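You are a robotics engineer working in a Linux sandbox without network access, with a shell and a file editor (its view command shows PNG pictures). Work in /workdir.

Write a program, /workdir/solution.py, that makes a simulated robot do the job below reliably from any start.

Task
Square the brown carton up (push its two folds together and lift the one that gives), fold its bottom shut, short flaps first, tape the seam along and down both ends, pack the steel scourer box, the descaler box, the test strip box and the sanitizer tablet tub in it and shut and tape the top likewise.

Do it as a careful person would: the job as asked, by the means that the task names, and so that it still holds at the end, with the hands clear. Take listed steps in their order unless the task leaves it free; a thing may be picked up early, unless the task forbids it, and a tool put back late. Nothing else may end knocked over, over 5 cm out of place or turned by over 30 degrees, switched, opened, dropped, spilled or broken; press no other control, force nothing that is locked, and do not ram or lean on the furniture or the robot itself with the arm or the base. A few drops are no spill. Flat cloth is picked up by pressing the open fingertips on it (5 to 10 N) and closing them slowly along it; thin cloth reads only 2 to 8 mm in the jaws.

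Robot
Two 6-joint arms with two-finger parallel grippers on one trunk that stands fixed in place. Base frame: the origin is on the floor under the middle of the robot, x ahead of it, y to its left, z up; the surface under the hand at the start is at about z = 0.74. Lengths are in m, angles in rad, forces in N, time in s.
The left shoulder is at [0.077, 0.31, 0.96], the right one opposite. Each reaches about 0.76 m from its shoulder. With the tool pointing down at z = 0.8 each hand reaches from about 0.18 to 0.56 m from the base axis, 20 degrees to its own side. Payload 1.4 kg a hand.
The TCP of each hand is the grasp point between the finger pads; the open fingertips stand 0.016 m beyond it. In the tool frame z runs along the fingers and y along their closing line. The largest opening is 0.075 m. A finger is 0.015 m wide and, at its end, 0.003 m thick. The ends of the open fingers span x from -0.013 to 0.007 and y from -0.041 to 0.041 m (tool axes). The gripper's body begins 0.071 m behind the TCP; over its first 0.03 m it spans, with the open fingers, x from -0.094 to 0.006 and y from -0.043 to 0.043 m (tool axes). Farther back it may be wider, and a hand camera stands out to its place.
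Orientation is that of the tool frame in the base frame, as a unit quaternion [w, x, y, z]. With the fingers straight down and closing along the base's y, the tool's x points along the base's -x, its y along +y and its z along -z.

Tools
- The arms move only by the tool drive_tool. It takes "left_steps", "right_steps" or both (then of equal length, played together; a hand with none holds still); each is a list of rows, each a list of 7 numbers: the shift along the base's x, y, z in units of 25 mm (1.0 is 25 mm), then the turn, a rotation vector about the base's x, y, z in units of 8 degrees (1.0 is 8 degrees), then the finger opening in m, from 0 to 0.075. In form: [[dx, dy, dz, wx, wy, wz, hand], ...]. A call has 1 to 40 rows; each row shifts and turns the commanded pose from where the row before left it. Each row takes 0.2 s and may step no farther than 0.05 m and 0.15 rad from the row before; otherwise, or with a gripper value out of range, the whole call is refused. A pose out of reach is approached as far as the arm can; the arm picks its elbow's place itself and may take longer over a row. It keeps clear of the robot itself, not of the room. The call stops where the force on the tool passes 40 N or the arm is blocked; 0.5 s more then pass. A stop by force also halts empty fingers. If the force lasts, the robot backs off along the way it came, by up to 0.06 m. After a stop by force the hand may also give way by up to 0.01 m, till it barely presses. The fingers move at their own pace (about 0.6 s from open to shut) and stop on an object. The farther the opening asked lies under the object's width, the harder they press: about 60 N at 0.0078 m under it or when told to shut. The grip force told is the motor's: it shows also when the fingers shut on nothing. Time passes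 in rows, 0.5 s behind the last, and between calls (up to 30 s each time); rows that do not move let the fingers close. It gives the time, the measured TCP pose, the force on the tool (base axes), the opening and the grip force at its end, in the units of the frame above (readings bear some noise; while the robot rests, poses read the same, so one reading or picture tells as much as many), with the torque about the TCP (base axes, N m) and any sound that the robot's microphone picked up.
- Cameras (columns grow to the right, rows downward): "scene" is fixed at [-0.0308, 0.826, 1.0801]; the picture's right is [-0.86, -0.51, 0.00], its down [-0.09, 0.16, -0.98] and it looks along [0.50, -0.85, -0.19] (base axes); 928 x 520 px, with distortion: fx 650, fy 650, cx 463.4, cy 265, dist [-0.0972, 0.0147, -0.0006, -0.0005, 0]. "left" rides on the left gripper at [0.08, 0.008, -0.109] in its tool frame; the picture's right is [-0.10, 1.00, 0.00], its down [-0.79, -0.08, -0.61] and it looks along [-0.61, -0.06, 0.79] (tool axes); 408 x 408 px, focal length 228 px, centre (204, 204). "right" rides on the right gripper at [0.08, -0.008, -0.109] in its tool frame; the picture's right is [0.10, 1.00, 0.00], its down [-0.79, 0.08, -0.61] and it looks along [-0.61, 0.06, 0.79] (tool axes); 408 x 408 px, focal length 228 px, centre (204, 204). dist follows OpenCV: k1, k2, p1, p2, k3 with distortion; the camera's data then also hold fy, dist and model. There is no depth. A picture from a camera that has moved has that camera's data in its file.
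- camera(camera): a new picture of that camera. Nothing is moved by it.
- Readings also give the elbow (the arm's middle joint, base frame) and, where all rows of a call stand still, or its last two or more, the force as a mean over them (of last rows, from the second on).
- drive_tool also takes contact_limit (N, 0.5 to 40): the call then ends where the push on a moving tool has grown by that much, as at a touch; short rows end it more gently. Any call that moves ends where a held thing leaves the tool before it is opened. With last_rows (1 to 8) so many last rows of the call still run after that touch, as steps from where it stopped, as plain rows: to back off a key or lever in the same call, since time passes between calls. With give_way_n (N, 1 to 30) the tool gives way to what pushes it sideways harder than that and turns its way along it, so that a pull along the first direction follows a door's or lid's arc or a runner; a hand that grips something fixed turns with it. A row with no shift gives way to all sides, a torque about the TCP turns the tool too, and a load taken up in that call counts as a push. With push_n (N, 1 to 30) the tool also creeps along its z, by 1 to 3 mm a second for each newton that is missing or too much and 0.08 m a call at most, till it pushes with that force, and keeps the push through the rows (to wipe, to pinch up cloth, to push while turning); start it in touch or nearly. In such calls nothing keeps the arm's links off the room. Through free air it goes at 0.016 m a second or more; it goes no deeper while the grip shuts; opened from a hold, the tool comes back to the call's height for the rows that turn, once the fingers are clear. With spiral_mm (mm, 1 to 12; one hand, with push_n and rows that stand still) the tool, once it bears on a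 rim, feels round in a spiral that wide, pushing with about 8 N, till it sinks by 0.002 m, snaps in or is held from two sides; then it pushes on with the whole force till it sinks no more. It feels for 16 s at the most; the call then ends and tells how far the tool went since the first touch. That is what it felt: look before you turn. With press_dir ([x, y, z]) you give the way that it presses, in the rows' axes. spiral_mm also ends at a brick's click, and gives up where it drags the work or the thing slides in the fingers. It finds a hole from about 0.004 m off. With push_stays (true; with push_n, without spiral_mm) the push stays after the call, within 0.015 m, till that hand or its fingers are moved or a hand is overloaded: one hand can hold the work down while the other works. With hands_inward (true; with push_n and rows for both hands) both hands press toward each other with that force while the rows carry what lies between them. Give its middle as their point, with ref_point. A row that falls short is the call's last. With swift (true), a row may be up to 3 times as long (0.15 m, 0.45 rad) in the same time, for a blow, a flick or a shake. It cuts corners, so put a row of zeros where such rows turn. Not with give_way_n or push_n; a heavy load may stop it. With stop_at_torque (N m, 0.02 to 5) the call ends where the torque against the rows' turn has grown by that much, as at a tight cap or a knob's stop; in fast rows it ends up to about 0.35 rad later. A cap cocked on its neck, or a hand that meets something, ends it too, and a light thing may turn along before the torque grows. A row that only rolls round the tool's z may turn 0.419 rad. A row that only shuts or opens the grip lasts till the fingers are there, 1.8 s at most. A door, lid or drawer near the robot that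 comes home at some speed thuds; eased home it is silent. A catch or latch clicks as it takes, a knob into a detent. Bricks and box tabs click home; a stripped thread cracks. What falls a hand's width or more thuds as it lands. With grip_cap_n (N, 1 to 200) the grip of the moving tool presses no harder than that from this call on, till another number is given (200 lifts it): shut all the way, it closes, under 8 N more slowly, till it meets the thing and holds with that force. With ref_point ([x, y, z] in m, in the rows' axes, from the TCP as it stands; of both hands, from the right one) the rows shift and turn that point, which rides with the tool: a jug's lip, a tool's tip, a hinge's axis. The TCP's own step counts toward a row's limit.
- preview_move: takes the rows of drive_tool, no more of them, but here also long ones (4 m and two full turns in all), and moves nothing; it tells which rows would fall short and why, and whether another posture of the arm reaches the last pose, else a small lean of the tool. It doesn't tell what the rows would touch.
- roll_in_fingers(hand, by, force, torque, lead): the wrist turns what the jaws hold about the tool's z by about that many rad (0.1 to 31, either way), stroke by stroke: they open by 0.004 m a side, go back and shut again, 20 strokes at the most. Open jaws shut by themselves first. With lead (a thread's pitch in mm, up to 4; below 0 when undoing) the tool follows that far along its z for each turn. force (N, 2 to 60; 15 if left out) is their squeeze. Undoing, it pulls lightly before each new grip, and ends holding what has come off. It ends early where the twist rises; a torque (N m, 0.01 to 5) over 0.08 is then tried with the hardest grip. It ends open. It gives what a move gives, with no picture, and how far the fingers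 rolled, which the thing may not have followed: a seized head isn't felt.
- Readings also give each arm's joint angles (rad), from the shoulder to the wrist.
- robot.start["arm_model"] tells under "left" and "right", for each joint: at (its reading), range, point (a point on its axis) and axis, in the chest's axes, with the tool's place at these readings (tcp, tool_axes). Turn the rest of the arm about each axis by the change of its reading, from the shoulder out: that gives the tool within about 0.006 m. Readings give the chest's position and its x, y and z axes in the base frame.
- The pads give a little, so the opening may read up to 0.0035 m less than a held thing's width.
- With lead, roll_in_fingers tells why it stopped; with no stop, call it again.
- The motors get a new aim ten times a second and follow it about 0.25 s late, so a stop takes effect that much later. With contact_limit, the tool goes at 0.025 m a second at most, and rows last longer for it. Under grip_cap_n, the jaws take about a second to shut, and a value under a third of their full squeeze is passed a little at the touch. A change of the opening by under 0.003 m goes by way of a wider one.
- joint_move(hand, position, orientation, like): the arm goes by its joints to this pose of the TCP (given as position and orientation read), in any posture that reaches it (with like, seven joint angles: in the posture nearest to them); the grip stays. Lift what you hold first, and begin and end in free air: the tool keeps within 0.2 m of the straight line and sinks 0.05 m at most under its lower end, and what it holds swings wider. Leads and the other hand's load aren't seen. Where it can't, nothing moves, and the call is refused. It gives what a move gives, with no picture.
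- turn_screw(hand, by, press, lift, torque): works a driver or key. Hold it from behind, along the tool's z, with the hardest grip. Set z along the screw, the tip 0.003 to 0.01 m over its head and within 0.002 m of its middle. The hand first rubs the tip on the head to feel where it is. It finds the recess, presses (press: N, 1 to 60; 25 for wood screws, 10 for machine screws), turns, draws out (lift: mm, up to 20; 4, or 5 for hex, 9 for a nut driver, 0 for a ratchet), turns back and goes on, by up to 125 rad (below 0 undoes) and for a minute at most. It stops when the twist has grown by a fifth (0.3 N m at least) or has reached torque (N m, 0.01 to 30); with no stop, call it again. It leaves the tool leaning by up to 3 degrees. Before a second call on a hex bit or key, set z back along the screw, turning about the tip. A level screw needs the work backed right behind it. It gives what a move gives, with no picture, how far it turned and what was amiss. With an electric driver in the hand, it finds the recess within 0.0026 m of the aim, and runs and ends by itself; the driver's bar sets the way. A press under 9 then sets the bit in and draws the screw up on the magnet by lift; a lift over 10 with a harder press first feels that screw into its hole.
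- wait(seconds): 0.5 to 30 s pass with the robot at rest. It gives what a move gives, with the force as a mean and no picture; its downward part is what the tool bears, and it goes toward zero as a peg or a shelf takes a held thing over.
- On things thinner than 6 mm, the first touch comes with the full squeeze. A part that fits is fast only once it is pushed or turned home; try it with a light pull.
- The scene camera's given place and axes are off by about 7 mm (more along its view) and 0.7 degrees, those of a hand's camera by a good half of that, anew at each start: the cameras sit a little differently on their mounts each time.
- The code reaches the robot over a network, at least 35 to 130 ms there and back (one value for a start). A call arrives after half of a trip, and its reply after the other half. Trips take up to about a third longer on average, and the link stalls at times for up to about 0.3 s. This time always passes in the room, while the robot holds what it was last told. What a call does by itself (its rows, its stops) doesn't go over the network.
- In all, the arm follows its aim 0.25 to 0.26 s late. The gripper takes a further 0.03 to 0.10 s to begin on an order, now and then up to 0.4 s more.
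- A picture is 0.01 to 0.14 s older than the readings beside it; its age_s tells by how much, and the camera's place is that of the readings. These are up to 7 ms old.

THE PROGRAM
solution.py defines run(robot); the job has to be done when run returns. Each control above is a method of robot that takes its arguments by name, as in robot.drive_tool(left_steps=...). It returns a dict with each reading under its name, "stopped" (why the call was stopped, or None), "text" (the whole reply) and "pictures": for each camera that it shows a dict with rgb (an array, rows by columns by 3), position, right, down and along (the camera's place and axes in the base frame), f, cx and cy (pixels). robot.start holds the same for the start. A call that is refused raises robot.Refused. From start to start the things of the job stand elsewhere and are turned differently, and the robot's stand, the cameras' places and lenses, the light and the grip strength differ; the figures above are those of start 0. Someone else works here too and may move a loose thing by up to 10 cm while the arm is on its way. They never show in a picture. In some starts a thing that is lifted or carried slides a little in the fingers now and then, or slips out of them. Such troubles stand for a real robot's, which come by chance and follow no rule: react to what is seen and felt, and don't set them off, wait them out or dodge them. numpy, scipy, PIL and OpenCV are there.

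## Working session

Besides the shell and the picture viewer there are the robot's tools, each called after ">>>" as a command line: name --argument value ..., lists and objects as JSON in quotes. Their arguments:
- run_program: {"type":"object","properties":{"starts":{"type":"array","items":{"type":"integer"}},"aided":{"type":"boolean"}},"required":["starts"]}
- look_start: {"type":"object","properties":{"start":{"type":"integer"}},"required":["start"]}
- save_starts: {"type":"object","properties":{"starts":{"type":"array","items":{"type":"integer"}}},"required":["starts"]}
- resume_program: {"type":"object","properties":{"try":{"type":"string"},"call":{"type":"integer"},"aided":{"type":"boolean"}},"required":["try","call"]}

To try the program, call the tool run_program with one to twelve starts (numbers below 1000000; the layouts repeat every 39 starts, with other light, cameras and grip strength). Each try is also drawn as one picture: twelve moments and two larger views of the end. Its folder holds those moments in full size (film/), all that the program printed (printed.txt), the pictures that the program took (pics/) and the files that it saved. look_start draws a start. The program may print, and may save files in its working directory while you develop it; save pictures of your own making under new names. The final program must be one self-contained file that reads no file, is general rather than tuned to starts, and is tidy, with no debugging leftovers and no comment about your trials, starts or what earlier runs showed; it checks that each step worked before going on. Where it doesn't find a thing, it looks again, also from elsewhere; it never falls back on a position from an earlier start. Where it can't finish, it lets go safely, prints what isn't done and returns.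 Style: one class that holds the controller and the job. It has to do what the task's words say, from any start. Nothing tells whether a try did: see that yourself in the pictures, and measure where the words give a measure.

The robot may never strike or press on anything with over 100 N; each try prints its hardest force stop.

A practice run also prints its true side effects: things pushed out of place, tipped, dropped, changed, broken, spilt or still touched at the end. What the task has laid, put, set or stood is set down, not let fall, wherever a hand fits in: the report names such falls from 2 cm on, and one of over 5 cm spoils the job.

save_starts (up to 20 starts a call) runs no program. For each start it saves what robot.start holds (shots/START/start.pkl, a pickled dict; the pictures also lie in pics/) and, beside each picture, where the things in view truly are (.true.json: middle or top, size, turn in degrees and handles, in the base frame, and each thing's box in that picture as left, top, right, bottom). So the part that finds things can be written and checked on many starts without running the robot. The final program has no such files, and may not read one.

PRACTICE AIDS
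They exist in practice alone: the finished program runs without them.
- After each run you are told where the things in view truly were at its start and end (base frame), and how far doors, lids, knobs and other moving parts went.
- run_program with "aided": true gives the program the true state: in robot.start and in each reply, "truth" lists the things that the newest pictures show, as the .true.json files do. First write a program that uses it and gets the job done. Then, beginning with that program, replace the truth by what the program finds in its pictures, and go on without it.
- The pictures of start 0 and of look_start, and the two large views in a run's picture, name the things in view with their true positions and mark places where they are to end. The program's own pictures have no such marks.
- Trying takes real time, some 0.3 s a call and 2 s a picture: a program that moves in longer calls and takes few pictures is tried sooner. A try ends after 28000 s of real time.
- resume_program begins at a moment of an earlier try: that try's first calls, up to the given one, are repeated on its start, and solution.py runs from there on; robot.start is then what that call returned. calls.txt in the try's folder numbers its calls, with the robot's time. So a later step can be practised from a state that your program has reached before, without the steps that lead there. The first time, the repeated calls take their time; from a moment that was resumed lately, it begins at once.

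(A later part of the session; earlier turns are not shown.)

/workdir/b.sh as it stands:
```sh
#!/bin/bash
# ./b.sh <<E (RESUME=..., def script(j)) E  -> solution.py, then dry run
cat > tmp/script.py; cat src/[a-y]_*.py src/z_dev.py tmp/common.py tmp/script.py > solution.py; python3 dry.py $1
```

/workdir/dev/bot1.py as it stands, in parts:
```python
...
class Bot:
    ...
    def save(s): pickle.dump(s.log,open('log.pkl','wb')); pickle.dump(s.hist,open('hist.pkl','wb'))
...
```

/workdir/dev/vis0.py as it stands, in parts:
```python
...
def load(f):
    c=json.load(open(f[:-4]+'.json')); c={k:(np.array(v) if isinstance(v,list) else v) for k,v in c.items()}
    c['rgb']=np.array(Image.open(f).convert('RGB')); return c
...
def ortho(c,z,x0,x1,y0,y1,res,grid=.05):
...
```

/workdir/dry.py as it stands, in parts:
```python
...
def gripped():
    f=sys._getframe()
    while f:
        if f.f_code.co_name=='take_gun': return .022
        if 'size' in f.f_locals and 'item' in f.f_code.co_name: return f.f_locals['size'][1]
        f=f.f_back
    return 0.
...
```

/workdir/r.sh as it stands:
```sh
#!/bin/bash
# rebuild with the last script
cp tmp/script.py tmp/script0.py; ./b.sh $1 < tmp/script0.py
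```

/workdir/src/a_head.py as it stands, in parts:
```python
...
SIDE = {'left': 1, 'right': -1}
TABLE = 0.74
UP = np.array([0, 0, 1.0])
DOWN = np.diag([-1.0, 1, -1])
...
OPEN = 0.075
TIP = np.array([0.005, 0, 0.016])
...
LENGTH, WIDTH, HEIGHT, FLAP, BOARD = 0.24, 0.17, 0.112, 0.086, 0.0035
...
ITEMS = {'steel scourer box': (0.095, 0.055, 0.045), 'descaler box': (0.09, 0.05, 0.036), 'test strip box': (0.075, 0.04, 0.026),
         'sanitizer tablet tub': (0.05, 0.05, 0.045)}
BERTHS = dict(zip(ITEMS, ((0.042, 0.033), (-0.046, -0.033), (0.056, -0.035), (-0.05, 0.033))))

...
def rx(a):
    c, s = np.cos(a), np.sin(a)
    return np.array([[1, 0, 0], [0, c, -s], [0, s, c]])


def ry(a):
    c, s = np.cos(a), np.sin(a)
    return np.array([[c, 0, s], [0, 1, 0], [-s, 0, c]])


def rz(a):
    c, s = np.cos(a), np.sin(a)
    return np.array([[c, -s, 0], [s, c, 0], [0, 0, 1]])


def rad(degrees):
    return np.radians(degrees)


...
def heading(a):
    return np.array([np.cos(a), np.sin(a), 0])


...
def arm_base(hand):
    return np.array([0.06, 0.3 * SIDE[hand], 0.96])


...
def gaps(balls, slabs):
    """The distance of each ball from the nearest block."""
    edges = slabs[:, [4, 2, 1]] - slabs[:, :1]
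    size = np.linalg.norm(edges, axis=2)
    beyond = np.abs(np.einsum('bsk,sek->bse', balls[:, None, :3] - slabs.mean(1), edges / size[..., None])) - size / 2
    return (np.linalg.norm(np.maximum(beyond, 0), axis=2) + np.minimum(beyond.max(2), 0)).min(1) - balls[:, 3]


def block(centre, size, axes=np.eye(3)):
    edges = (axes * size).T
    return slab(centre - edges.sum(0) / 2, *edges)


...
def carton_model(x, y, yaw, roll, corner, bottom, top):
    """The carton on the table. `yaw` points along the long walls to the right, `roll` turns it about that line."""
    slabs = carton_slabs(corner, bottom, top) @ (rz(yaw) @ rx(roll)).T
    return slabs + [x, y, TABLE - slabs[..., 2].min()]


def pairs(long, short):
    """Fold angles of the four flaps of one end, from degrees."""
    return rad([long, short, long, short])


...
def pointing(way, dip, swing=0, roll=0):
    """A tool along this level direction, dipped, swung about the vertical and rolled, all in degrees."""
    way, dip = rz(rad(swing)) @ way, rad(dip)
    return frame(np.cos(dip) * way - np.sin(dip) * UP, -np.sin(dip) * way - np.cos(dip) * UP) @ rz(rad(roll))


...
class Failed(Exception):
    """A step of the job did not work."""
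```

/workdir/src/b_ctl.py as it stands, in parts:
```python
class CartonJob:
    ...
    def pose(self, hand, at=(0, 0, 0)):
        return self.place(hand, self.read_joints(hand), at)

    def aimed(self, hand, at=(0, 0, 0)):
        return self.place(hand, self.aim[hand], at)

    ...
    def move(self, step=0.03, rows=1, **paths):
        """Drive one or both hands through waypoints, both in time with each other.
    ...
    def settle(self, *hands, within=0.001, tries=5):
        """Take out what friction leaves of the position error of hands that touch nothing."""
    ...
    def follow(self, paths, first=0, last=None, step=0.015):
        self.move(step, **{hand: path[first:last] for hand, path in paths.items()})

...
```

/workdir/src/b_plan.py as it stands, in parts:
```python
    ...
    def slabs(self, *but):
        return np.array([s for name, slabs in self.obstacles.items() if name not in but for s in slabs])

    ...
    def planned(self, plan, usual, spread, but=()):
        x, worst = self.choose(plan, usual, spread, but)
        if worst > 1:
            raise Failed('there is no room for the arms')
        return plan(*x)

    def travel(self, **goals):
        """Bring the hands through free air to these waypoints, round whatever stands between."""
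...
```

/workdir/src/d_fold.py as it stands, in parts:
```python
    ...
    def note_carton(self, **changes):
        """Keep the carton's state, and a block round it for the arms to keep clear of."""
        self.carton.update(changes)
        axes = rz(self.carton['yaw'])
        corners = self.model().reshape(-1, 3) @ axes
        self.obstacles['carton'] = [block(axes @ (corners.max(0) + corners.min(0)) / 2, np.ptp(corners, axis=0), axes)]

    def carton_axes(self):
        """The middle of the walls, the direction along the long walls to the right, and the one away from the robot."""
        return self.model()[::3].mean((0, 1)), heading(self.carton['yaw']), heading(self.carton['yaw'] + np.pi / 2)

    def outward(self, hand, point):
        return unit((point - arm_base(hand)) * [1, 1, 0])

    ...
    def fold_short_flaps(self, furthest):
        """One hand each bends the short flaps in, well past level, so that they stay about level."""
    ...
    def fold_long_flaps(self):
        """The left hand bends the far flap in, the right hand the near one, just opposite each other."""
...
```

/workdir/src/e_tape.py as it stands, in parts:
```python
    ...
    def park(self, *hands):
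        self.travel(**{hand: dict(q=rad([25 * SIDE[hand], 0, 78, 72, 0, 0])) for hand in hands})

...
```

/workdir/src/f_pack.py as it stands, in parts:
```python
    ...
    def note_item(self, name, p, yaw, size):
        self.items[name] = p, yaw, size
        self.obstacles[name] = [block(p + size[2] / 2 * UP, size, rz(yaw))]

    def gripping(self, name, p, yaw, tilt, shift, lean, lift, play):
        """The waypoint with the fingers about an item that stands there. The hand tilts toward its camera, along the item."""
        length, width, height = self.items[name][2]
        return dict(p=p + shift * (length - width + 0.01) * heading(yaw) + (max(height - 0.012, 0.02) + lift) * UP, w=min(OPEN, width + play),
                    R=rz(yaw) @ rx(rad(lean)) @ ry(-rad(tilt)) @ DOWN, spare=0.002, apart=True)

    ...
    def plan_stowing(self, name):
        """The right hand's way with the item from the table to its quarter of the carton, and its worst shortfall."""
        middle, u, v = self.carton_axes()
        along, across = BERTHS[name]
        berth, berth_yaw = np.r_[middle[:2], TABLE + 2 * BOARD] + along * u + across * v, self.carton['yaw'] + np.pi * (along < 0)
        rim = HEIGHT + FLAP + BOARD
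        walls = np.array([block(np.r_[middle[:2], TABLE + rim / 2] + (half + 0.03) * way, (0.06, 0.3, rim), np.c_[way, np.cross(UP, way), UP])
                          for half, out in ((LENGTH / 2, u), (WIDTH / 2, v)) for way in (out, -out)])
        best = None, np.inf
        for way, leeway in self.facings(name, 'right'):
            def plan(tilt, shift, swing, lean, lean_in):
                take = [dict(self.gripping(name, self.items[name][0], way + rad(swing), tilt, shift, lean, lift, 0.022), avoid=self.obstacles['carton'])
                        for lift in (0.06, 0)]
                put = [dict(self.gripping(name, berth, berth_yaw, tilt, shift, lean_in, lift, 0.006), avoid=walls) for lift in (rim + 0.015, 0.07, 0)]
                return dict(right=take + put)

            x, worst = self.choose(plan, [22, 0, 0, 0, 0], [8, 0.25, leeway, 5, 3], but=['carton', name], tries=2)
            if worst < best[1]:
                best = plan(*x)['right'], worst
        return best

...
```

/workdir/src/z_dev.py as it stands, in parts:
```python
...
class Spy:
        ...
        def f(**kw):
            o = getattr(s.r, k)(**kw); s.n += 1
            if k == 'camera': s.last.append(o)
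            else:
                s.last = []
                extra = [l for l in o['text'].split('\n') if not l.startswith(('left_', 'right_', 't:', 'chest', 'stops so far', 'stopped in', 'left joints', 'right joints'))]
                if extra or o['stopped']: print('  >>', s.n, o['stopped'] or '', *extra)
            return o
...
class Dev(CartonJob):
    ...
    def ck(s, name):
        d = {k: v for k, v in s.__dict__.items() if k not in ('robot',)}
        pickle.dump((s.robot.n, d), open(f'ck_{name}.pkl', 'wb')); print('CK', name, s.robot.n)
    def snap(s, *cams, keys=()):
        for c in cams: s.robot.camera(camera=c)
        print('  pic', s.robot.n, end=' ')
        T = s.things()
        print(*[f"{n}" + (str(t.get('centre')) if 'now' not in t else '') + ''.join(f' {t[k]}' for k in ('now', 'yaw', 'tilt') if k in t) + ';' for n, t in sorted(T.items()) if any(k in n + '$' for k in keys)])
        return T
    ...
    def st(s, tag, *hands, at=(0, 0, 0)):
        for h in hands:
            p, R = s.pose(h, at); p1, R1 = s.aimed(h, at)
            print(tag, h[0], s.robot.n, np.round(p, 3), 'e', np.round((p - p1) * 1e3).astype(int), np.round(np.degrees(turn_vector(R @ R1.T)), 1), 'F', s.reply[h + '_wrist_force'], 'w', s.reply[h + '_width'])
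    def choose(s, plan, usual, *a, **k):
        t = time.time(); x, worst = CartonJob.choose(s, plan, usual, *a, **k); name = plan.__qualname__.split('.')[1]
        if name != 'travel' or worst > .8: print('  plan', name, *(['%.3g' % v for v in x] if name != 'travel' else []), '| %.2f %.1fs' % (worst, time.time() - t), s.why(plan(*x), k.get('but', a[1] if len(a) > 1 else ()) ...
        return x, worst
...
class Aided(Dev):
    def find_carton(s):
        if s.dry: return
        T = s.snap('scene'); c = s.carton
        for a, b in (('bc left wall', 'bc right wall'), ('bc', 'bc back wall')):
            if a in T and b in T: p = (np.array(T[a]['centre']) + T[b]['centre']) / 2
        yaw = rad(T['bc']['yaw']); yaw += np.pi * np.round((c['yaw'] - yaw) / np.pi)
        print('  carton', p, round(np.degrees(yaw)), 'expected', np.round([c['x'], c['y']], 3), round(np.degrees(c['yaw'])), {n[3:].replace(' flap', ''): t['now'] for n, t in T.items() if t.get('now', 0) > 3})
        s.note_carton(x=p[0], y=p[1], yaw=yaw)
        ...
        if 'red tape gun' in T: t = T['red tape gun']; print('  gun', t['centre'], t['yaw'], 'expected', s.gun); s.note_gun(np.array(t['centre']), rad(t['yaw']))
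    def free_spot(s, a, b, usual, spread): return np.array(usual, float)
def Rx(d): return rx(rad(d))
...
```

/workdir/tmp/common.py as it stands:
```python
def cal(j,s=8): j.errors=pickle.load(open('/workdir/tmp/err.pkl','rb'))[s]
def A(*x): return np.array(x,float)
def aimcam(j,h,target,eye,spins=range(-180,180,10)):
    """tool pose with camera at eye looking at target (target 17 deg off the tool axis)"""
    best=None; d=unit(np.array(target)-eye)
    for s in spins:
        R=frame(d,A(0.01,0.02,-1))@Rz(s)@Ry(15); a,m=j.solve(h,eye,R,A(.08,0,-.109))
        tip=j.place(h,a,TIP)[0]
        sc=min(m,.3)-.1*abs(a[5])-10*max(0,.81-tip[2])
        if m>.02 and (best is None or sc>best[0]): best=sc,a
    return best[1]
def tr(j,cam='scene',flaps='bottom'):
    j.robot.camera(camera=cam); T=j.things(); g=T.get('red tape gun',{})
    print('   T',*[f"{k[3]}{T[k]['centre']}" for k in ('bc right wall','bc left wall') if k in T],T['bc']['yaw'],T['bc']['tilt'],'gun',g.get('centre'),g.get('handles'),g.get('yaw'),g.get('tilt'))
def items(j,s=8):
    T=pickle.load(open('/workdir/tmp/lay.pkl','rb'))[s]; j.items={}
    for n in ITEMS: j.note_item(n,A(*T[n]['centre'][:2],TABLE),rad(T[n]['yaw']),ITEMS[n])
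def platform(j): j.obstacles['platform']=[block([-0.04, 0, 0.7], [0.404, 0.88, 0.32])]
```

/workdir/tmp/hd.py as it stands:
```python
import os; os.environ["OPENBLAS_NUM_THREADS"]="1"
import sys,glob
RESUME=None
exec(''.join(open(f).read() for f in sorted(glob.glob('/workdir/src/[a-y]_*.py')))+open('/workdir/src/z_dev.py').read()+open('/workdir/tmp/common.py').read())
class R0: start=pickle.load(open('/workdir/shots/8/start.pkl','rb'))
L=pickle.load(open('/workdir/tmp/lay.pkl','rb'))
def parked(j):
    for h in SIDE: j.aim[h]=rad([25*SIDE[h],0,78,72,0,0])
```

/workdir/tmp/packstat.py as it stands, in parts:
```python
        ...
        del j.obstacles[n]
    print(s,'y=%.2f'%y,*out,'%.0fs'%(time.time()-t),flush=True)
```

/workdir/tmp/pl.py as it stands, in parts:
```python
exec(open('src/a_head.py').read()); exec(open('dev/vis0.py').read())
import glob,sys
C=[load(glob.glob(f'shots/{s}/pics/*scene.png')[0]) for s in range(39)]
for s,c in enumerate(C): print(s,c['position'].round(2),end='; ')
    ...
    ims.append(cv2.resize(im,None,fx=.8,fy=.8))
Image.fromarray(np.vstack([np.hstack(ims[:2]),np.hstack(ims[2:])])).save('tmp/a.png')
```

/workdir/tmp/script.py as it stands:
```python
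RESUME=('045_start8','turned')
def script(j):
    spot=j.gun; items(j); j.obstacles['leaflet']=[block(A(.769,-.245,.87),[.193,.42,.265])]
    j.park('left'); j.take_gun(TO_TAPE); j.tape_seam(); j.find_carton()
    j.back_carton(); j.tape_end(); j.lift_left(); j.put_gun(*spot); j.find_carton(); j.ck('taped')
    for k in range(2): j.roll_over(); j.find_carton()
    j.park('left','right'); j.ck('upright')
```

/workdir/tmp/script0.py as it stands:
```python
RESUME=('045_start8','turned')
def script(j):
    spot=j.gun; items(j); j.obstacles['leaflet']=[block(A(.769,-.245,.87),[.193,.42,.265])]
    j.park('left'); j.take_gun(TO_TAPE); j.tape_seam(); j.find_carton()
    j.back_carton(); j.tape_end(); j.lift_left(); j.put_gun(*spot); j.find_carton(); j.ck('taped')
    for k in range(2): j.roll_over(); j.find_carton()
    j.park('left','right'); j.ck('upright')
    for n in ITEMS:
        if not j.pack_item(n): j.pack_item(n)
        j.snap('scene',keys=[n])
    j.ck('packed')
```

```bash
cd /workdir; python3 - <<'E'
s=open('src/a_head.py').read()
s=s.replace("((0.042, 0.033), (-0.046, -0.033), (0.056, -0.035), (-0.05, 0.033))","((0.042, 0.027), (-0.046, -0.033), (0.056, -0.035), (-0.05, 0.027))")
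open('src/a_head.py','w').write(s)
s=open('src/f_pack.py').read()
s=s.replace("""        return dict(p=p + shift * (length - width + 0.01) * heading(yaw) + (max(height - 0.012, 0.02) + lift) * UP, w=min(OPEN, width + play),
""","""        lift += max(height - 0.01, 0.02) + width / 2 * abs(rad(lean))
        return dict(p=p + shift * (length - width + 0.01) * heading(yaw) + lift * UP, w=min(OPEN, width + play),
""")
s=s.replace("[22, 0, 0, 0, 0], [8, 0.25, leeway, 5, 3]","[22, 0, 0, 0, 0], [8, 0.25, leeway, 5, 9]")
open('src/f_pack.py','w').write(s)
E
python3 - <<'E'
exec(open('tmp/hd.py').read())
j=Dev(R0); parked(j); 
for x,y,yaw in ((.38,-.2,-78),(.34,-.2,-60),(.40,-.25,-95)):
  j.note_carton(x=x,y=y,yaw=rad(yaw),roll=0,corner=np.pi/2,bottom=pairs(90,90),top=pairs(0,0)); print(x,y,yaw)
  for n in ITEMS:
    j.note_item(n,A(.3,.05,TABLE),rad(-35),ITEMS[n]); j.facings=lambda *a:[(rad(-35),8)]; j.plan_stowing(n); del j.obstacles[n]
E
(timeout 560 python3 tmp/packstat.py 0 > tmp/p0.txt 2>&1 &  timeout 560 python3 tmp/packstat.py 1 > tmp/p1.txt 2>&1; wait); sort -n tmp/p0.txt tmp/p1.txt
```

```text
0.38 -0.2 -78
  plan plan_stowing 22.9 -0.00653 -1.25 -0.295 12.1 | 0.09 0.1s 
  plan plan_stowing 29 0.103 -2.26 -0.425 8.51 | 0.63 0.1s r2 J4 0.6; r3 avoid b7 0.5; r4 avoid b7 0.5
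  plan plan_stowing 25.5 -0.222 -6.85 -1.32 -6.83 | 0.91 0.1s r2 J4 0.9; r3 avoid b18 0.4; r4 avoid b18 0.4
  plan plan_stowing 28 -0.0371 -4.21 -0.795 -12 | 0.09 0.1s 
0.34 -0.2 -60
  plan plan_stowing 23.1 -0.00103 -1.24 -0.29 11 | 0.08 0.1s 
  plan plan_stowing 15.9 -0.285 -2.8 -0.749 7.96 | 1.14 0.1s r2 J4 1.1; r3 avoid b7 0.5; r4 avoid b7 0.5
  plan plan_stowing 28.1 -0.142 -6.72 -1.21 -8.94 | 0.25 0.1s 
  plan plan_stowing 28 -0.0381 -4.21 -0.796 -12.8 | 0.10 0.1s 
0.4 -0.25 -95
  plan plan_stowing 22.9 -0.00739 -1.25 -0.296 12.3 | 0.09 0.1s 
  plan plan_stowing 28.6 0.0853 -2.45 -0.475 9.49 | 0.41 0.1s 
  plan plan_stowing 17 -0.495 -6.7 -1.62 -6.4 | 1.11 0.2s r2 J4 1.1; r4 avoid b18 0.4; r3 avoid b18 0.4
  plan plan_stowing 28 -0.0358 -4.21 -0.795 -11.2 | 0.08 0.1s 
0 y=-0.20 R0.1 L(0.25,0.06,-35) L(0.25,0.00,-35) L(0.25,0.06,-70) 7s
1 y=-0.20 R0.1 R0.6 L(0.25,0.00,-35) R0.5 5s
2 y=-0.20 R0.3 R0.6 L(0.25,0.00,-35) R0.1 5s
3 y=-0.21 L(0.25,0.04,-35) R0.7 R0.8 R0.3 2s
4 y=-0.20 R0.3 R0.6 L(0.25,0.00,-35) L(0.25,0.06,-70) 5s
5 y=-0.20 R0.2 L(0.25,0.06,-35) L(0.25,0.00,-35) L(0.25,0.06,-70) 8s
6 y=-0.21 R0.1 R0.7 L(0.25,-0.02,-35) L(0.25,-0.02,-70) 3s
7 y=-0.20 R0.1 R0.6 L(0.25,0.00,-35) L(0.25,0.06,-70) 6s
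8 y=-0.21 L(0.25,-0.02,-35) R0.7 R0.8 R0.1 1s
9 y=-0.20 R0.1 L(0.25,0.06,-70) L(0.25,0.00,-35) L(0.25,0.06,-35) 6s
10 y=-0.20 R0.1 FAIL r=0.65 rel=78 L(0.25,0.00,-35) R0.1 13s
11 y=-0.20 R0.1 L(0.25,0.06,-35) L(0.25,0.00,-35) L(0.25,0.06,-70) 6s
13 y=-0.20 R0.1 R0.6 L(0.25,0.00,-35) L(0.25,0.06,-70) 4s
14 y=-0.20 L(0.41,0.02,-35) R0.6 L(0.25,0.10,10) R0.1 2s
15 y=-0.20 R0.1 L(0.25,0.06,-35) L(0.25,0.00,-35) L(0.25,0.06,-70) 5s
16 y=-0.27 R0.1 FAIL r=0.60 rel=19 R0.3 L(0.25,-0.06,-35) 6s
17 y=-0.20 L(0.25,-0.04,10) R0.6 R0.9 R0.1 1s
18 y=-0.20 R0.1 L(0.25,0.06,-35) R0.9 R0.1 1s
19 y=-0.20 R0.2 R0.6 L(0.25,0.00,-35) L(0.25,0.06,-70) 5s
20 y=-0.20 R0.1 R0.6 L(0.25,0.00,-35) L(0.25,0.06,-70) 4s
21 y=-0.20 R0.2 R0.6 L(0.25,0.00,-35) L(0.25,0.06,-70) 4s
22 y=-0.20 L(0.25,0.06,-35) R0.6 L(0.25,0.00,-35) L(0.25,0.06,-35) 4s
23 y=-0.20 R0.3 R0.6 L(0.25,0.00,-35) L(0.25,0.06,-70) 4s
24 y=-0.20 R0.1 R0.6 L(0.25,0.00,-35) R0.4 3s
25 y=-0.20 R0.1 L(0.25,0.06,-35) L(0.25,0.00,-35) L(0.25,0.06,-35) 4s
26 y=-0.20 R0.1 R0.6 L(0.25,0.00,-70) R0.1 5s
27 y=-0.20 R0.1 R0.6 FAIL r=0.69 rel=-58 R0.1 8s
28 y=-0.20 R0.1 R0.6 L(0.25,0.00,-35) R0.4 3s
29 y=-0.20 R0.1 L(0.25,0.06,-35) L(0.25,0.00,-35) L(0.25,0.06,-70) 7s
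30 y=-0.20 R0.1 R0.6 L(0.25,0.00,-35) L(0.25,0.06,-35) 3s
31 y=-0.20 R0.1 L(0.25,0.06,-35) L(0.25,0.00,-35) R0.1 4s
32 y=-0.20 R0.1 R0.6 L(0.25,0.00,-35) L(0.25,0.06,-70) 5s
33 y=-0.20 R0.1 R0.6 L(0.25,0.00,-35) R0.1 4s
34 y=-0.26 R0.1 FAIL r=0.58 rel=80 R0.3 L(0.25,-0.06,-70) 13s
35 y=-0.20 R0.1 R0.9 L(0.25,0.00,-35) R0.1 5s
36 y=-0.20 R0.1 R0.6 L(0.25,0.00,-35) R0.2 4s
37 y=-0.20 R0.1 L(0.25,0.06,-35) L(0.25,0.00,-35) L(0.25,0.06,-35) 6s
38 y=-0.20 R0.1 R0.6 L(0.25,0.00,-35) R0.1 5s
```

```bash
cd /workdir; python3 - <<'E'
exec(open('src/a_head.py').read()); exec(open('dev/vis0.py').read())
import glob
O=np.zeros((6*170,7*220,3),np.uint8)
for s in range(39):
    c=load(glob.glob(f'shots/{s}/pics/*scene.png')[0]); im=ortho(c,.74,.1,.95,-.7,.4,.005,0)[:170,:220].copy()
    for x in (.2,.3): im[int(round((.95-x)/.005)),::4]=(0,255,255)
    cv2.putText(im,str(s),(2,14),0,.5,(255,255,0)); O[s//7*170:s//7*170+170,s%7*220:s%7*220+220]=im
Image.fromarray(O).save('tmp/a.png')
E
```

```text
(no output)
```

View /workdir/tmp/a.png

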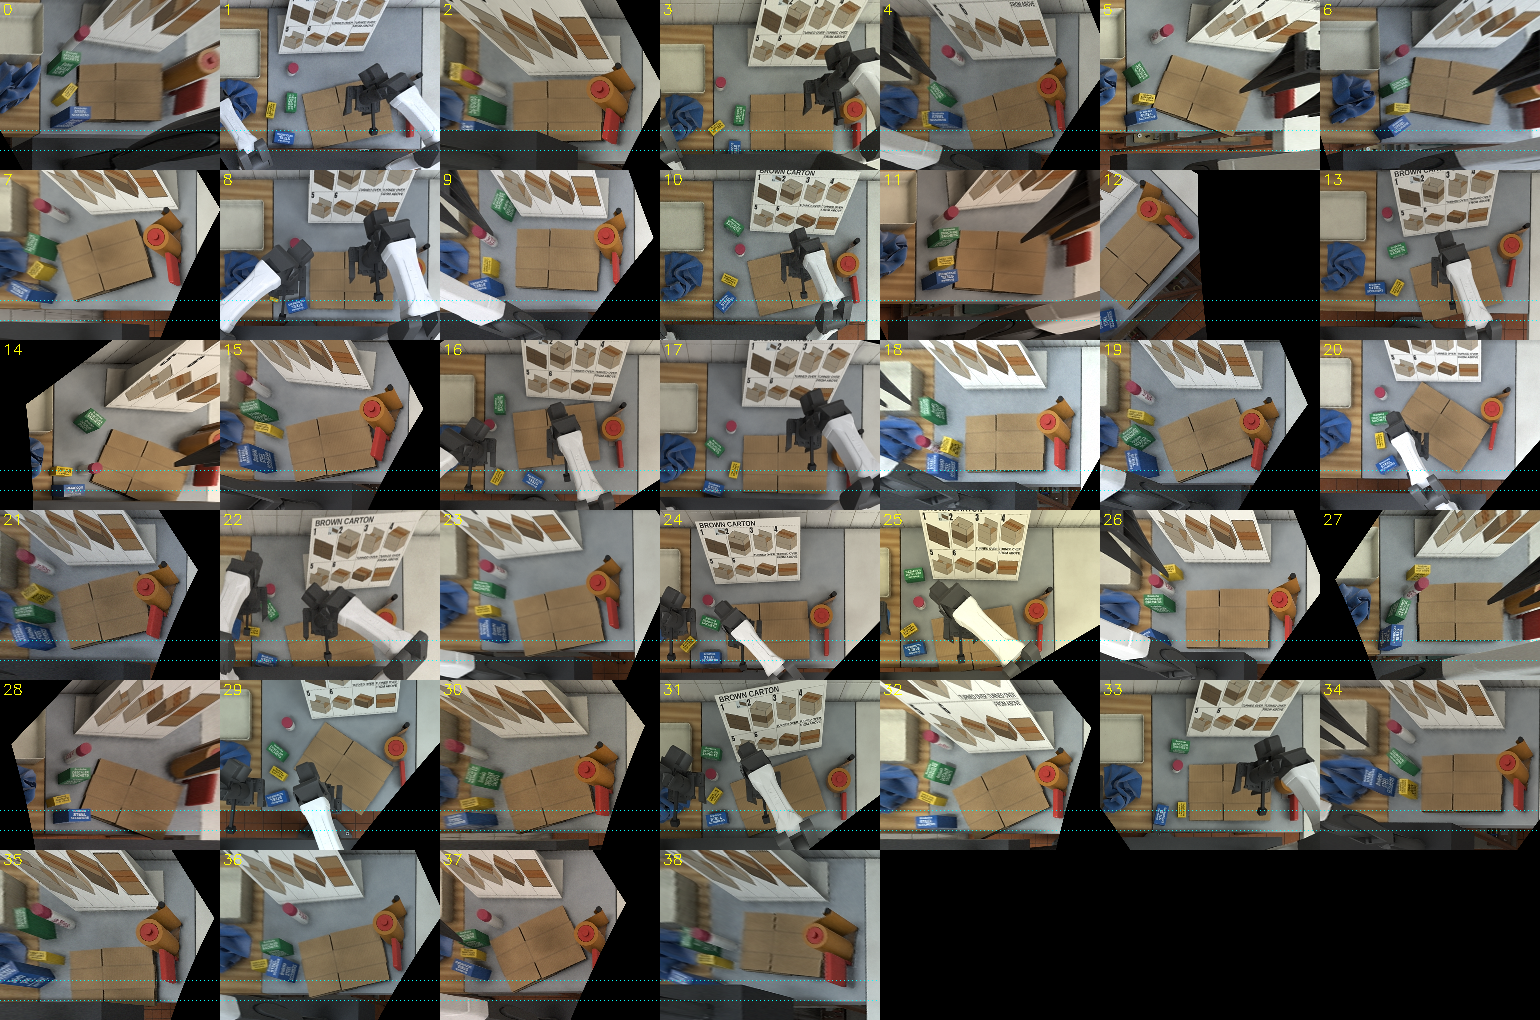

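```bash
cd /workdir
cat > src/f_pack.py <<'E'

    # ------------------------------------------------------------------ packing

    def note_item(self, name, p, yaw, size):
        self.items[name] = p, yaw, size
        self.obstacles[name] = [block(p + size[2] / 2 * UP, size, rz(yaw))]

    def gripping(self, name, p, yaw, tilt, shift, lean, lift, play):
        """The waypoint with the fingers about an item that stands there. The hand tilts toward its camera, along the item."""
        length, width, height = self.items[name][2]
        lift += max(height - 0.01, 0.02) + width / 2 * abs(rad(lean))
        return dict(p=p + shift * (length - width + 0.01) * heading(yaw) + lift * UP, w=min(OPEN, width + play),
                    R=rz(yaw) @ rx(rad(lean)) @ ry(-rad(tilt)) @ DOWN, spare=0.002, apart=True)

    def plan_carry(self, name, hand, setting_down, usual, spread, but):
        """The best way for this hand to take the item and go on as `setting_down` says, and its worst shortfall."""
        p, yaw, size = self.items[name]
        out = self.outward(hand, p)
        ways, leeway = ([np.arctan2(out[1], out[0])], 50) if size[0] == size[1] else ([yaw, yaw + np.pi], 6)
        best = None, np.inf
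        for way in (way for way in ways if heading(way) @ out > -0.6):
            def plan(tilt, shift, swing, lean, *rest):
                take = [dict(self.gripping(name, p, way + rad(swing), tilt, shift, lean, lift, 0.024), avoid=self.obstacles['carton']) for lift in (0.06, 0)]
                return {hand: take + setting_down(tilt, shift, *rest)}

            x, worst = self.choose(plan, [22, 0, 0, 0, *usual], [spread[0], 0.25, leeway, 4, *spread[1:]], but=[name, *but], tries=2)
            if worst < best[1]:
                best = plan(*x)[hand], worst
        return best

    def plan_stowing(self, name):
        """The right hand's way with the item from the table to its quarter of the carton."""
        middle, u, v = self.carton_axes()
        along, across = BERTHS[name]
        berth, yaw = np.r_[middle[:2], TABLE + 2 * BOARD] + along * u + across * v, self.carton['yaw'] + np.pi * (along < 0)
        rim = HEIGHT + FLAP + BOARD
        walls = np.array([block(np.r_[middle[:2], TABLE + rim / 2] + (half + 0.03) * way, (0.06, 0.3, rim), np.c_[way, np.cross(UP, way), UP])
                          for half, out in ((LENGTH / 2, u), (WIDTH / 2, v)) for way in (out, -out)])

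        def setting_down(tilt, shift, lean_above, lean):
            return [dict(self.gripping(name, berth, yaw, tilt, shift, angle, lift, 0.008), avoid=walls)
                    for angle, lift in ((lean_above, rim + 0.015), ((lean + lean_above) / 2, rim - 0.06), (lean, 0.05), (lean, 0))]

        return self.plan_carry(name, 'right', setting_down, [0, 0], [8, 9, 9], ['carton'])

    def plan_relay(self, name):
        """The left hand's way with the item to a free place from where the right hand can stow it."""
        p, yaw, size = self.items[name]
        spots = np.array([(x, y, TABLE + 0.03, 0.05) for x in np.arange(max(self.edge, 0.21) + 0.04, 0.46, 0.02) for y in np.arange(-0.08, 0.13, 0.02)])
        room = gaps(spots, self.slabs(name, 'table'))
        far = np.max([np.linalg.norm((spots[:, :3] - arm_base(hand))[:, :2], axis=1) for hand in SIDE], 0)
        order = [k for k in np.argsort(np.maximum(far, 0.43) - 3 * np.minimum(room, 0.035)) if room[k] > 0.01]
        for k, way in itertools.product(order[:6:2], rad([-35, -70, 10])):
            spot = np.r_[spots[k, :2], TABLE]

            def setting_down(tilt, shift, lean, swing):
                return [self.gripping(name, spot, way + rad(swing), tilt, shift, lean, lift, 0.022) for lift in (0.06, 0.04, 0.02, 0)]

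            path, worst = self.plan_carry(name, 'left', setting_down, [0, 0], [20, 3, 6], [])
            self.note_item(name, spot, way, size)
            usable = worst < 0.9 and self.plan_stowing(name)[1] < 0.9
            self.note_item(name, p, yaw, size)
            if usable:
                return path, spot, way
        return None

    def carry_item(self, name, hand, path):
        width = self.items[name][2][1]
        over, at, above, *lower, down = path
        self.travel(**{hand: over})
        self.move(0.012, **{hand: at})
        self.settle(hand, within=0.002, tries=2)
        self.move(rows=4, **{hand: dict(w=width - 0.006)})
        print('   grip', self.reply[hand + '_width'], self.reply[hand + '_gripper_force'], self.reply[hand + '_wrist_force'])
        if self.reply[hand + '_width'] < width - 0.005:
            raise Failed(f'the {name} is not in the fingers')
        corners = (self.obstacles.pop(name)[0] - at['p']) @ at['R']
        self.held[hand] = np.c_[corners + 0.3 * (corners.mean(0) - corners), np.full(8, 0.012)]
        self.move(0.015, **{hand: dict(p=over['p'])})
        print('   lifted', self.reply[hand + '_width'], self.reply[hand + '_wrist_force'], self.pose(hand)[0] - self.aimed(hand)[0])
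        self.travel(**{hand: dict(above, w=self.opening[hand])})
        self.move(0.02, **{hand: [dict(to, w=self.opening[hand]) for to in lower]})
        self.move(0.008, **{hand: dict(p=down['p'])})
        self.st('   down', hand)
        self.move(rows=3, **{hand: dict(w=down['w'])})
        self.held[hand] = np.zeros((0, 4))
        self.move(0.02, **{hand: [*lower[::-1], above]})

    def draw_nearer(self, name):
        """Hook a left fingertip behind the nearer end of an item that is out of grasp, and draw it round."""
        p, yaw, (length, width, height) = self.items[name]
        out = self.outward('left', p)
        along, across = (way * np.copysign(1, way @ out) for way in (heading(yaw), heading(yaw + np.pi / 2)))
        edge = p - 0.7 * (length - width) * along + width / 2 * across + (height - 0.014) * UP

        def plan(*lean):
            return dict(left=[dict(p=edge + pull * out + lift * UP, R=pointing(out, *lean), w=0, at=TIP)
                              for pull, lift in ((0.03, 0.045), (0.03, 0), (-0.05, 0), (-0.035, 0.06))])

        paths = self.planned(plan, [50, 0, 0], [8, 15, 45], but=[name])
        self.travel(left=paths['left'][0])
        self.follow(paths, 1, step=0.008)

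    def pack_next(self, names):
        """Stow the first of these items that the right hand can take, or else bring one into its reach."""
        for name in names:
            path, worst = self.plan_stowing(name)
            if worst < 0.9:
                self.carry_item(name, 'right', path)
                return name
            relay = self.plan_relay(name)
            if relay:
                self.park('right')
                self.carry_item(name, 'left', relay[0])
                self.note_item(name, *relay[1:], self.items[name][2])
                break
        else:
            self.park('right')
            self.draw_nearer(names[0])
        self.park('left')
        return None
E
python3 - <<'E'
s=open('/workdir/src/z_dev.py').read()
s=s.replace("    def free_spot(","""    def find_items(s, names):
        if s.dry: return
        T = s.snap('scene')
        for n in names:
            if n in T: t = T[n]; print('  ', n, t['centre'], t['yaw'], t.get('tilt')); s.note_item(n, np.r_[t['centre'][:2], TABLE], rad(t['yaw']), ITEMS[n])
    def free_spot(""")
s=s.replace("if name != 'travel' or worst > .8: print(","if name not in ('travel', 'plan_carry') or worst > .8 and name == 'travel' or worst < .9 and name == 'plan_carry': print(")
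open('/workdir/src/z_dev.py','w').write(s)
s=open('/workdir/tmp/packstat.py').read()
a=s.index("    for n in ITEMS:\n        w="); b=s.index("    print(s,'y=")
s=s[:a]+'''    j.edge=min(min(j.obstacles[n][0][:,0].min() for n in ITEMS),carton_model(*T['m'][:2],rad(T['yaw']),-np.pi/2,rad(2),pairs(0,0),pairs(0,0))[...,0].min())
    j.carry_item=lambda n,h,p:(out.append(h[0]+n[:2]),j.obstacles.pop(n)); j.park=lambda *a:0; j.travel=lambda **k:0; j.follow=lambda *a,**k:out.append('NUDGE')
    todo=list(ITEMS)
    for k in range(9):
        try: n=j.pack_next(todo)
        except Failed as e: out.append('FAIL'); break
        if out[-1]=='NUDGE':
            p,yaw,sz=j.items[todo[0]]; o=j.outward('left',p); rel=(yaw-np.arctan2(o[1],o[0])+np.pi/2)%np.pi-np.pi/2; j.note_item(todo[0],p-.02*o,yaw-np.sign(rel)*rad(35),sz)
        if n: todo.remove(n)
        if not todo: break
'''+s[b:]
open('/workdir/tmp/packstat.py','w').write(s)
E
(timeout 560 python3 tmp/packstat.py 0 > tmp/p0.txt 2>&1 &  timeout 560 python3 tmp/packstat.py 1 > tmp/p1.txt 2>&1; wait); sort -n tmp/p0.txt tmp/p1.txt | cut -d' ' -f1,3- | paste - - - | column -t -s$'\t'
./b.sh <<'E'
RESUME=('046_start8','upright')
def script(j):
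    platform(j); items(j); j.edge=.21; todo=list(ITEMS)
    for k in range(9):
        j.find_items(ITEMS if 0 else todo); n=j.pack_next(todo); j.find_carton()
        if n: todo.remove(n); j.snap('scene',keys=[n])
        if not todo: break
    j.park('right'); j.ck('packed'); j.snap('scene',keys=list(ITEMS))
    j.fold_short_flaps(132); j.find_carton(); j.ck('shorts')
    j.fold_long_flaps(); j.park('right'); j.find_carton(); j.ck('longs')
E
```

```text
  plan plan_carry 5.92 -0.5 3.91e-17 3.58e-18 -6 6.95 | 0.56 0.3s 
  plan plan_carry 6 -0.5 2.56 -7.04 1.25 12 | 0.55 0.3s 
  plan plan_carry 6.14 -0.459 12 8 1.24 12 | 0.50 0.2s 
   grip 0.049 0.0 [-0.4, 0.6, -0.6]
DRY FAIL Failed('the steel scourer box is not in the fingers') [(1133, 'script'), (1027, 'pack_next'), (989, 'carry_item')]
        j.find_items(ITEMS if 0 else todo); n=j.pack_next(todo); j.find_carton()bash: column: command not found
```

```bash
cd /workdir; sort -n tmp/p0.txt tmp/p1.txt | cut -d' ' -f1,3- | paste - - - ; python3 - <<'E'
s=open('/workdir/dry.py').read()
s=s.replace("if 'size' in f.f_locals and 'item' in f.f_code.co_name: return f.f_locals['size'][1]","if 'width' in f.f_locals and f.f_code.co_name=='carry_item': return f.f_locals['width']")
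open('/workdir/dry.py','w').write(s)
s=open('/workdir/src/f_pack.py').read()
s=s.replace("""        for k, way in itertools.product(order[:6:2], rad([-35, -70, 10])):
""","""        best, least = None, 0.9
        for k, way in itertools.product(order[:6:2], rad([-35, -70, 10])):
""")
s=s.replace("""            usable = worst < 0.9 and self.plan_stowing(name)[1] < 0.9
            self.note_item(name, p, yaw, size)
            if usable:
                return path, spot, way
        return None
""","""            worst = max(worst, self.plan_stowing(name)[1] if worst < least else 1)
            self.note_item(name, p, yaw, size)
            if worst < least:
                best, least = (path, spot, way), worst
            if least < 0.5:
                break
        return best
""")
s=s.replace("np.arange(max(self.edge, 0.21) + 0.04, 0.46, 0.02)","np.arange(max(self.edge, 0.25) + 0.04, 0.46, 0.02)")
open('/workdir/src/f_pack.py','w').write(s)
E
./r.sh
```

```text
0 rst lde rde rte lsa rsa 3s	1 rst rde rte rsa 2s	2 rst rde rte rsa 1s
3 lst rst rde rte rsa 2s	4 rst rde rte lsa rsa 2s	5 rst lde rde rte lsa rsa 3s
6 rst rde lte rte lsa rsa 2s	7 rst rde rte lsa rsa 2s	8 lst rst rde rte rsa 2s
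9 rst lde rde rte lsa rsa 3s	10 rst rte rsa NUDGE lde rde 19s	11 rst lde rde rte lsa rsa 3s
13 rst rde rte lsa rsa 2s	14 rde rte lst rst rsa 8s	15 rst lde rde rte lsa rsa 4s
16 rst lde rde rte lsa rsa 3s	17 lst rst rde rte rsa 3s	18 rst lde rde rte rsa 2s
19 rst lde rde lte rte lsa rsa 4s	20 rst rde rte lsa rsa 2s	21 rst rde lte rte lsa rsa 3s
22 lst rst rde rte lsa rsa 3s	23 rst rde rte lsa rsa 2s	24 rst rde rte rsa 1s
25 rst lde rde rte lsa rsa 4s	26 rst rde lte rte rsa 3s	27 rst rde rte rsa 1s
28 rst rde rte rsa 1s	29 rst lde rde rte lsa rsa 3s	30 rst rde rte lsa rsa 2s
31 rst lde rde rte rsa 2s	32 rst rde rte lsa rsa 2s	33 rst lde rde lte rte rsa 4s
34 rst rde rte lsa rsa 2s	35 rst lde rde rte rsa 2s	36 rst rde rte rsa 1s
37 rst lde rde rte lsa rsa 3s	38 rst rde rte rsa 1s	
  plan plan_carry 21.3 0.0155 4.81e-18 -2.06e-17 -1.5 -4.72 | 0.13 0.1s 
  plan plan_carry 23.1 0.00209 -6.11 -1.61 2.15 12.1 | 0.15 0.1s 
  plan plan_carry 19.9 -0.0844 12 6.64 1.99 11.8 | 0.24 0.1s 
   grip 0.055 0.0 [-0.4, 0.6, -0.6]
   lifted 0.055 [-0.4, 0.6, -0.6] [ 0. -0.  0.]
  plan plan_carry 23.1 0.00209 -6.11 -1.61 2.15 12.1 | 0.15 0.1s 
  plan plan_carry 19.9 -0.0844 12 6.64 1.99 11.8 | 0.24 0.1s 
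   grip 0.055 0.1 [1.0, -0.8, -0.4]
   lifted 0.055 [1.0, -0.8, -0.4] [0. 0. 0.]
  plan plan_carry 24.7 -0.0317 -8.65 -2.12 -1.87e-07 10.6 | 0.63 0.2s r5 avoid b47 0.6; r4 avoid b7 0.4; r1 avoid b37 0.1
   grip 0.05 0.1 [1.0, -0.8, -0.4]
   lifted 0.05 [1.0, -0.8, -0.4] [ 0. -0.  0.]
  plan plan_carry 29.2 -0.0988 -4.24 -0.843 -1.85e-16 -9.52 | 0.34 0.1s 
  plan plan_carry 27.9 -0.153 0 0 -1.68e-16 -9.48 | 0.34 0.1s 
   grip 0.04 0.1 [1.0, -0.8, -0.4]
   lifted 0.04 [1.0, -0.8, -0.4] [0. 0. 0.]
  plan plan_carry 28.1 -0.0493 -6.17 -0.14 0 -12 | 0.09 0.2s 
   grip 0.05 0.1 [1.0, -0.8, -0.4]
   lifted 0.05 [1.0, -0.8, -0.4] [ 0. -0.  0.]
  plan fold_short_flaps 34 -0.0339 0.0419 69 -0.0885 -1.21 41.4 -20.9 6.42 69.9 -14.7 -17.2 | 0.03 1.0s 
  plan fold_long_flaps -0.0297 19.3 -33.4 19.2 45.5 -28.9 -7.41 44.9 -60 -0.197 43.9 -29.9 -23.6 | 0.08 2.1s 
dry ok 63 calls 160 s {'left': (np.float64(0.2), 253, array([-34.,  67.,  32.,  50., -66.,  76.])), 'right': (np.float64(0.16), 252, array([ -13.,   12.,   91.,   79.,   31., -104.]))}
```

>>> resume_program --try "046_start8" --call 201 --aided true

```text
start 8: the program ran to its end; ended at 556 s after 48 calls; force stops 0; side effects: strip box is still touched; steel scourer box was let fall 4 cm into its place; picture: runs/047_start8/film.png
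truly, at the start (base frame, m): brown carton middle [0.39, -0.165, 0.742], turned -90.0 degrees; steel scourer box middle [0.263, 0.018, 0.762], turned 106.0 degrees; brown carton inside top [0.34, -0.165, 0.828], turned -90.0 degrees; descaler box middle [0.454, 0.034, 0.758], turned -130.0 degrees; test strip box middle [0.321, 0.119, 0.753], turned -21.0 degrees; sanitizer tablet tub middle [0.557, 0.027, 0.762], turned -147.0 degrees; brown carton front bottom flap middle [0.291, -0.165, 0.742], turned to 0.0 degrees (shut 90.0, open 0.0); brown carton left bottom flap middle [0.295, -0.13, 0.749], turned to 0.0 degrees (shut 90.0, open 0.0); brown carton back bottom flap middle [0.291, -0.335, 0.752], turned to 0.0 degrees (shut 90.0, open 0.0); brown carton left wall middle [0.39, -0.13, 0.749], turned to 2.0 degrees (shut 90.0, open 0.0); brown carton back wall middle [0.39, -0.335, 0.752], turned to 178.0 degrees (shut 90.0, open 0.0); brown carton front top flap middle [0.489, -0.165, 0.742], turned to 0.0 degrees (shut 90.0, open 0.0); brown carton left top flap middle [0.485, -0.13, 0.749], turned to 0.0 degrees (shut 90.0, open 0.0); brown carton back top flap middle [0.489, -0.335, 0.752], turned to 0.0 degrees (shut 90.0, open 0.0); blue tea towel middle [0.382, 0.302, 0.764], its own corners [[0.32, 0.398, 0.742], [0.338, 0.267, 0.741], [0.362, 0.2, 0.742], [0.518, 0.381, 0.742]], 27% lying open; red tape gun middle [0.399, -0.54, 0.769], turned 0.0 degrees
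truly, at the end (base frame, m): brown carton middle [0.285, -0.224, 0.797], turned 102.0 degrees; steel scourer box middle [0.423, -0.208, 0.769], turned 109.0 degrees; brown carton inside top [0.37, -0.206, 0.748], turned 102.0 degrees; descaler box middle [0.333, -0.147, 0.765], turned -77.0 degrees; test strip box middle [0.326, 0.13, 0.753], turned -22.0 degrees; sanitizer tablet tub middle [0.557, 0.027, 0.762], turned -147.0 degrees; blue tea towel middle [0.382, 0.302, 0.764], its own corners [[0.32, 0.398, 0.742], [0.338, 0.267, 0.741], [0.362, 0.2, 0.742], [0.518, 0.381, 0.742]], 27% lying open; brown carton right wall middle [0.344, -0.084, 0.797], turned to 87.7 degrees (shut 90.0, open 0.0); brown carton right top flap middle [0.344, -0.083, 0.892], turned to -1.4 degrees (shut 90.0, open 0.0); brown carton right bottom flap middle [0.355, -0.125, 0.746], turned to 90.0 degrees (shut 90.0, open 0.0); brown carton back bottom flap middle [0.411, -0.191, 0.742], turned to 90.2 degrees (shut 90.0, open 0.0); brown carton back wall middle [0.454, -0.182, 0.797], turned to 92.3 degrees (shut 90.0, open 0.0); brown carton front bottom flap middle [0.327, -0.215, 0.742], turned to 90.3 degrees (shut 90.0, open 0.0); brown carton back top flap middle [0.453, -0.182, 0.896], turned to 0.3 degrees (shut 90.0, open 0.0); brown carton front top flap middle [0.286, -0.224, 0.896], turned to 0.6 degrees (shut 90.0, open 0.0); cream linen tray middle [0.65, 0.325, 0.755], turned -90.0 degrees
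truly, parts that move: brown carton front bottom flap turns from 90 (shut) to 0 (open) degrees: 0 at the start, 0 to 90.4 on the way, 90.3 at the end; brown carton left bottom flap turns from 90 (shut) to 0 (open) degrees: 0 at the start, 0 to 97.1 on the way, 90 at the end; brown carton back bottom flap turns from 90 (shut) to 0 (open) degrees: 0 at the start, 0 to 90.3 on the way, 90.2 at the end; brown carton left wall turns from 90 (shut) to 0 (open) degrees: 2 at the start, 2 to 87.7 on the way, 87.7 at the end; brown carton back wall turns from 90 (shut) to 0 (open) degrees: 178 at the start, 92.3 to 178 on the way, 92.3 at the end; brown carton front top flap turns from 90 (shut) to 0 (open) degrees: 0 at the start, 0 to 0.7 on the way, 0.6 at the end; brown carton left top flap turns from 90 (shut) to 0 (open) degrees: 0 at the start, 0 to 0 on the way, -0 at the end; brown carton back top flap turns from 90 (shut) to 0 (open) degrees: 0 at the start, 0 to 0.5 on the way, 0.3 at the end
9  right hand out of reach, approached as far as the arm can: row 1 (row 1: the arm would meet the robot's body; short by 0.019 m and 0.0 rad)
  >> 220  right hand out of reach, approached as far as the arm can: row 1 (row 1: the arm would meet the robot's body; short by 0.009 m and 0.017 rad)
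   grip 0.0552 55.7 [-0.5, 0.3, 4.2]
   lifted 0.055 [0.6, -0.9, -2.3] [0.0068 0.006  0.0421]
  >> 223  right hand out of reach, approached as far as the arm can: row 16 (row 16: joint 4 at its end (1 is at the shoulder); short by 0.017 m and 0.07 rad)
   down r 225 [ 0.412 -0.224  0.836] e [ 5 20 48] [ 0.8 -2.9  2.6] F [-0.1, -0.1, 1.3] w 0.0552
  pic 228 
  carton [ 0.3715 -0.2085  0.797 ] -78 expected [ 0.372 -0.209] -78 {'back wall': 92.3, 'left wall': 87.7, 'right wall': 87.7, 'back bottom': 90.2, 'left bottom': 90.0, 'front bottom': 90.3}
  pic 229 steel scourer box[0.425, -0.214, 0.769] 109.0 3;
  pic 230 
   descaler box [0.454, 0.034, 0.758] -130.0 0
   test strip box [0.321, 0.119, 0.753] -21.0 0
   sanitizer tablet tub [0.557, 0.027, 0.762] -147.0 0
  plan plan_carry 24.7 -0.0317 -8.65 -2.12 -1.87e-07 10.6 | 0.63 0.2s r5 avoid b47 0.6; r4 avoid b7 0.4; r1 avoid b37 0.1
   grip 0.0492 33.4 [4.5, 2.7, 1.2]
   lifted 0.0492 [0.6, 0.8, -2.9] [0.0133 0.0149 0.0366]
  >> 237  right hand out of reach, approached as far as the arm can: row 20 (row 20: joint 4 at its end (1 is at the shoulder); short by 0.008 m and 0.052 rad)
   down r 239 [ 0.346 -0.148  0.828] e [16 24 50] [-0.5  2.6  0.8] F [-0.5, 0.4, 1.6] w 0.0492
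  pic 242 
  carton [ 0.3695 -0.203   0.797 ] -78 expected [ 0.372 -0.209] -78 {'right wall': 87.7, 'back wall': 92.3, 'right bottom': 90.0, 'left wall': 87.7, 'front bottom': 90.3, 'back bottom': 90.2, 'left bottom': 90.0}
  pic 243 descaler box[0.333, -0.147, 0.765] -77.0 0;
  pic 244 
   test strip box [0.321, 0.119, 0.753] -21.0 0
   sanitizer tablet tub [0.557, 0.027, 0.762] -147.0 0
  plan plan_carry 29.2 -0.0976 -4.24 -0.841 -1.85e-16 -9.54 | 0.33 0.1s 
  plan plan_carry 27.9 -0.152 0 0 -1.68e-16 -9.49 | 0.34 0.1s 
   grip 0.0343 0.3 [1.4, 4.2, 3.3]
 0 else todo); n=j.pack_next(todo); j.find_carton()
                                          ~~~~~~~~~~~^^^^^^
  File "solution.py", line 1025, in pack_next
    self.carry_item(name, 'right', path)
    ~~~~~~~~~~~~~~~^^^^^^^^^^^^^^^^^^^^^
  File "solution.py", line 992, in carry_item
    raise Failed(f'the {name} is not in the fingers')
<run_path>.Failed: the test strip box is not in the fingers
```

```bash
cd /workdir; head -c 2200 runs/047_start8/printed.txt; echo; sed -n 200,224p runs/047_start8/calls.txt | cut -c1-150
```

```text
  pic 202 
   steel scourer box [0.263, 0.018, 0.762] 106.0 0
   descaler box [0.454, 0.034, 0.758] -130.0 0
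   test strip box [0.321, 0.119, 0.753] -21.0 0
   sanitizer tablet tub [0.557, 0.027, 0.762] -147.0 0
  plan plan_carry 21.3 0.0155 4.81e-18 -2.06e-17 -1.5 -4.72 | 0.13 0.1s 
  plan plan_carry 23.1 0.00209 -6.11 -1.61 2.15 12.1 | 0.15 0.1s 
  plan plan_carry 19.9 -0.0844 12 6.64 1.99 11.8 | 0.24 0.1s 
   grip 0.0545 45.5 [0.4, 0.5, 4.1]
   lifted 0.0545 [0.0, 0.7, -3.8] [-0.      0.0017 -0.0025]
   down l 211 [0.289 0.001 0.776] e [-2  2  0] [0.5 0.2 0.6] F [-0.6, -0.2, 1.1] w 0.0545
  pic 215 
  carton [ 0.3715 -0.2085  0.797 ] -78 expected [ 0.372 -0.209] -78 {'left wall': 87.7, 'left bottom': 93.8, 'back wall': 92.3, 'front bottom': 90.3}
  pic 216 
   steel scourer box [0.285, -0.001, 0.762] 141.0 0
   descaler box [0.454, 0.034, 0.758] -130.0 0
   test strip box [0.321, 0.119, 0.753] -21.0 0
   sanitizer tablet tub [0.557, 0.027, 0.762] -147.0 0
  plan plan_carry 12.2 -0.289 12 8 1.57 11.7 | 0.43 0.1s 
  plan plan_carry 23.1 -0.000107 -5.65 -1.49 2.16 12.1 | 0.13 0.1s 
  >> 218  right hand out of reach, approached as far as the arm can: row 4 (row 4: the arm would meet the robot's body; short by 0.006 m and 0.0 rad)
  >> 219  right hand out of reach, approached as far as the arm can: row 1 (row 1: the arm would meet the robot's body; short by 0.019 m and 0.0 rad)
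  >> 220  right hand out of reach, approached as far as the arm can: row 1 (row 1: the arm would meet the robot's body; short by 0.009 m and 0.017 rad)
   grip 0.0552 55.7 [-0.5, 0.3, 4.2]
   lifted 0.055 [0.6, -0.9, -2.3] [0.0068 0.006  0.0421]
  >> 223  right hand out of reach, approached as far as the arm can: row 16 (row 16: joint 4 at its end (1 is at the shoulder); short by 0.017 m and 0.07 rad)
   down r 225 [ 0.412 -0.224  0.836] e [ 5 20 48] [ 0.8 -2.9  2.6] F [-0.1, -0.1, 1.3] w 0.0552
  pic 228 
  carton [ 0.3715 -0.2085  0.797 ] -78 expected [ 0.372 -0.209] -78 {'back wall': 92.3, 'left wall': 87.7, 'right wall': 87.7, 'back bottom': 90.2, 'left bottom': 90.0, 'front bottom': 90.3}
  pic 229 steel scourer box[0.425, -0.214, 0.769] 109.0 3;
  pic 230 
   descaler box [0.454, 0.03
200 458.6 s camera
201 464.1 s drive_tool
202 464.2 s camera
203 467.8 s drive_tool
204 473.2 s drive_tool
205 474.7 s drive_tool
206 475.5 s drive_tool
207 477.5 s drive_tool
208 478.9 s drive_tool
209 482.1 s drive_tool
210 483.0 s drive_tool
211 484.2 s drive_tool
212 485.6 s drive_tool
213 486.7 s drive_tool
214 492.1 s drive_tool
215 492.2 s camera
216 492.3 s camera
217 498.6 s drive_tool
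218 500.0 s drive_tool
219 500.8 s drive_tool
220 501.5 s drive_tool
221 503.1 s drive_tool
222 504.7 s drive_tool
223 509.1 s drive_tool
224 511.5 s drive_tool
```

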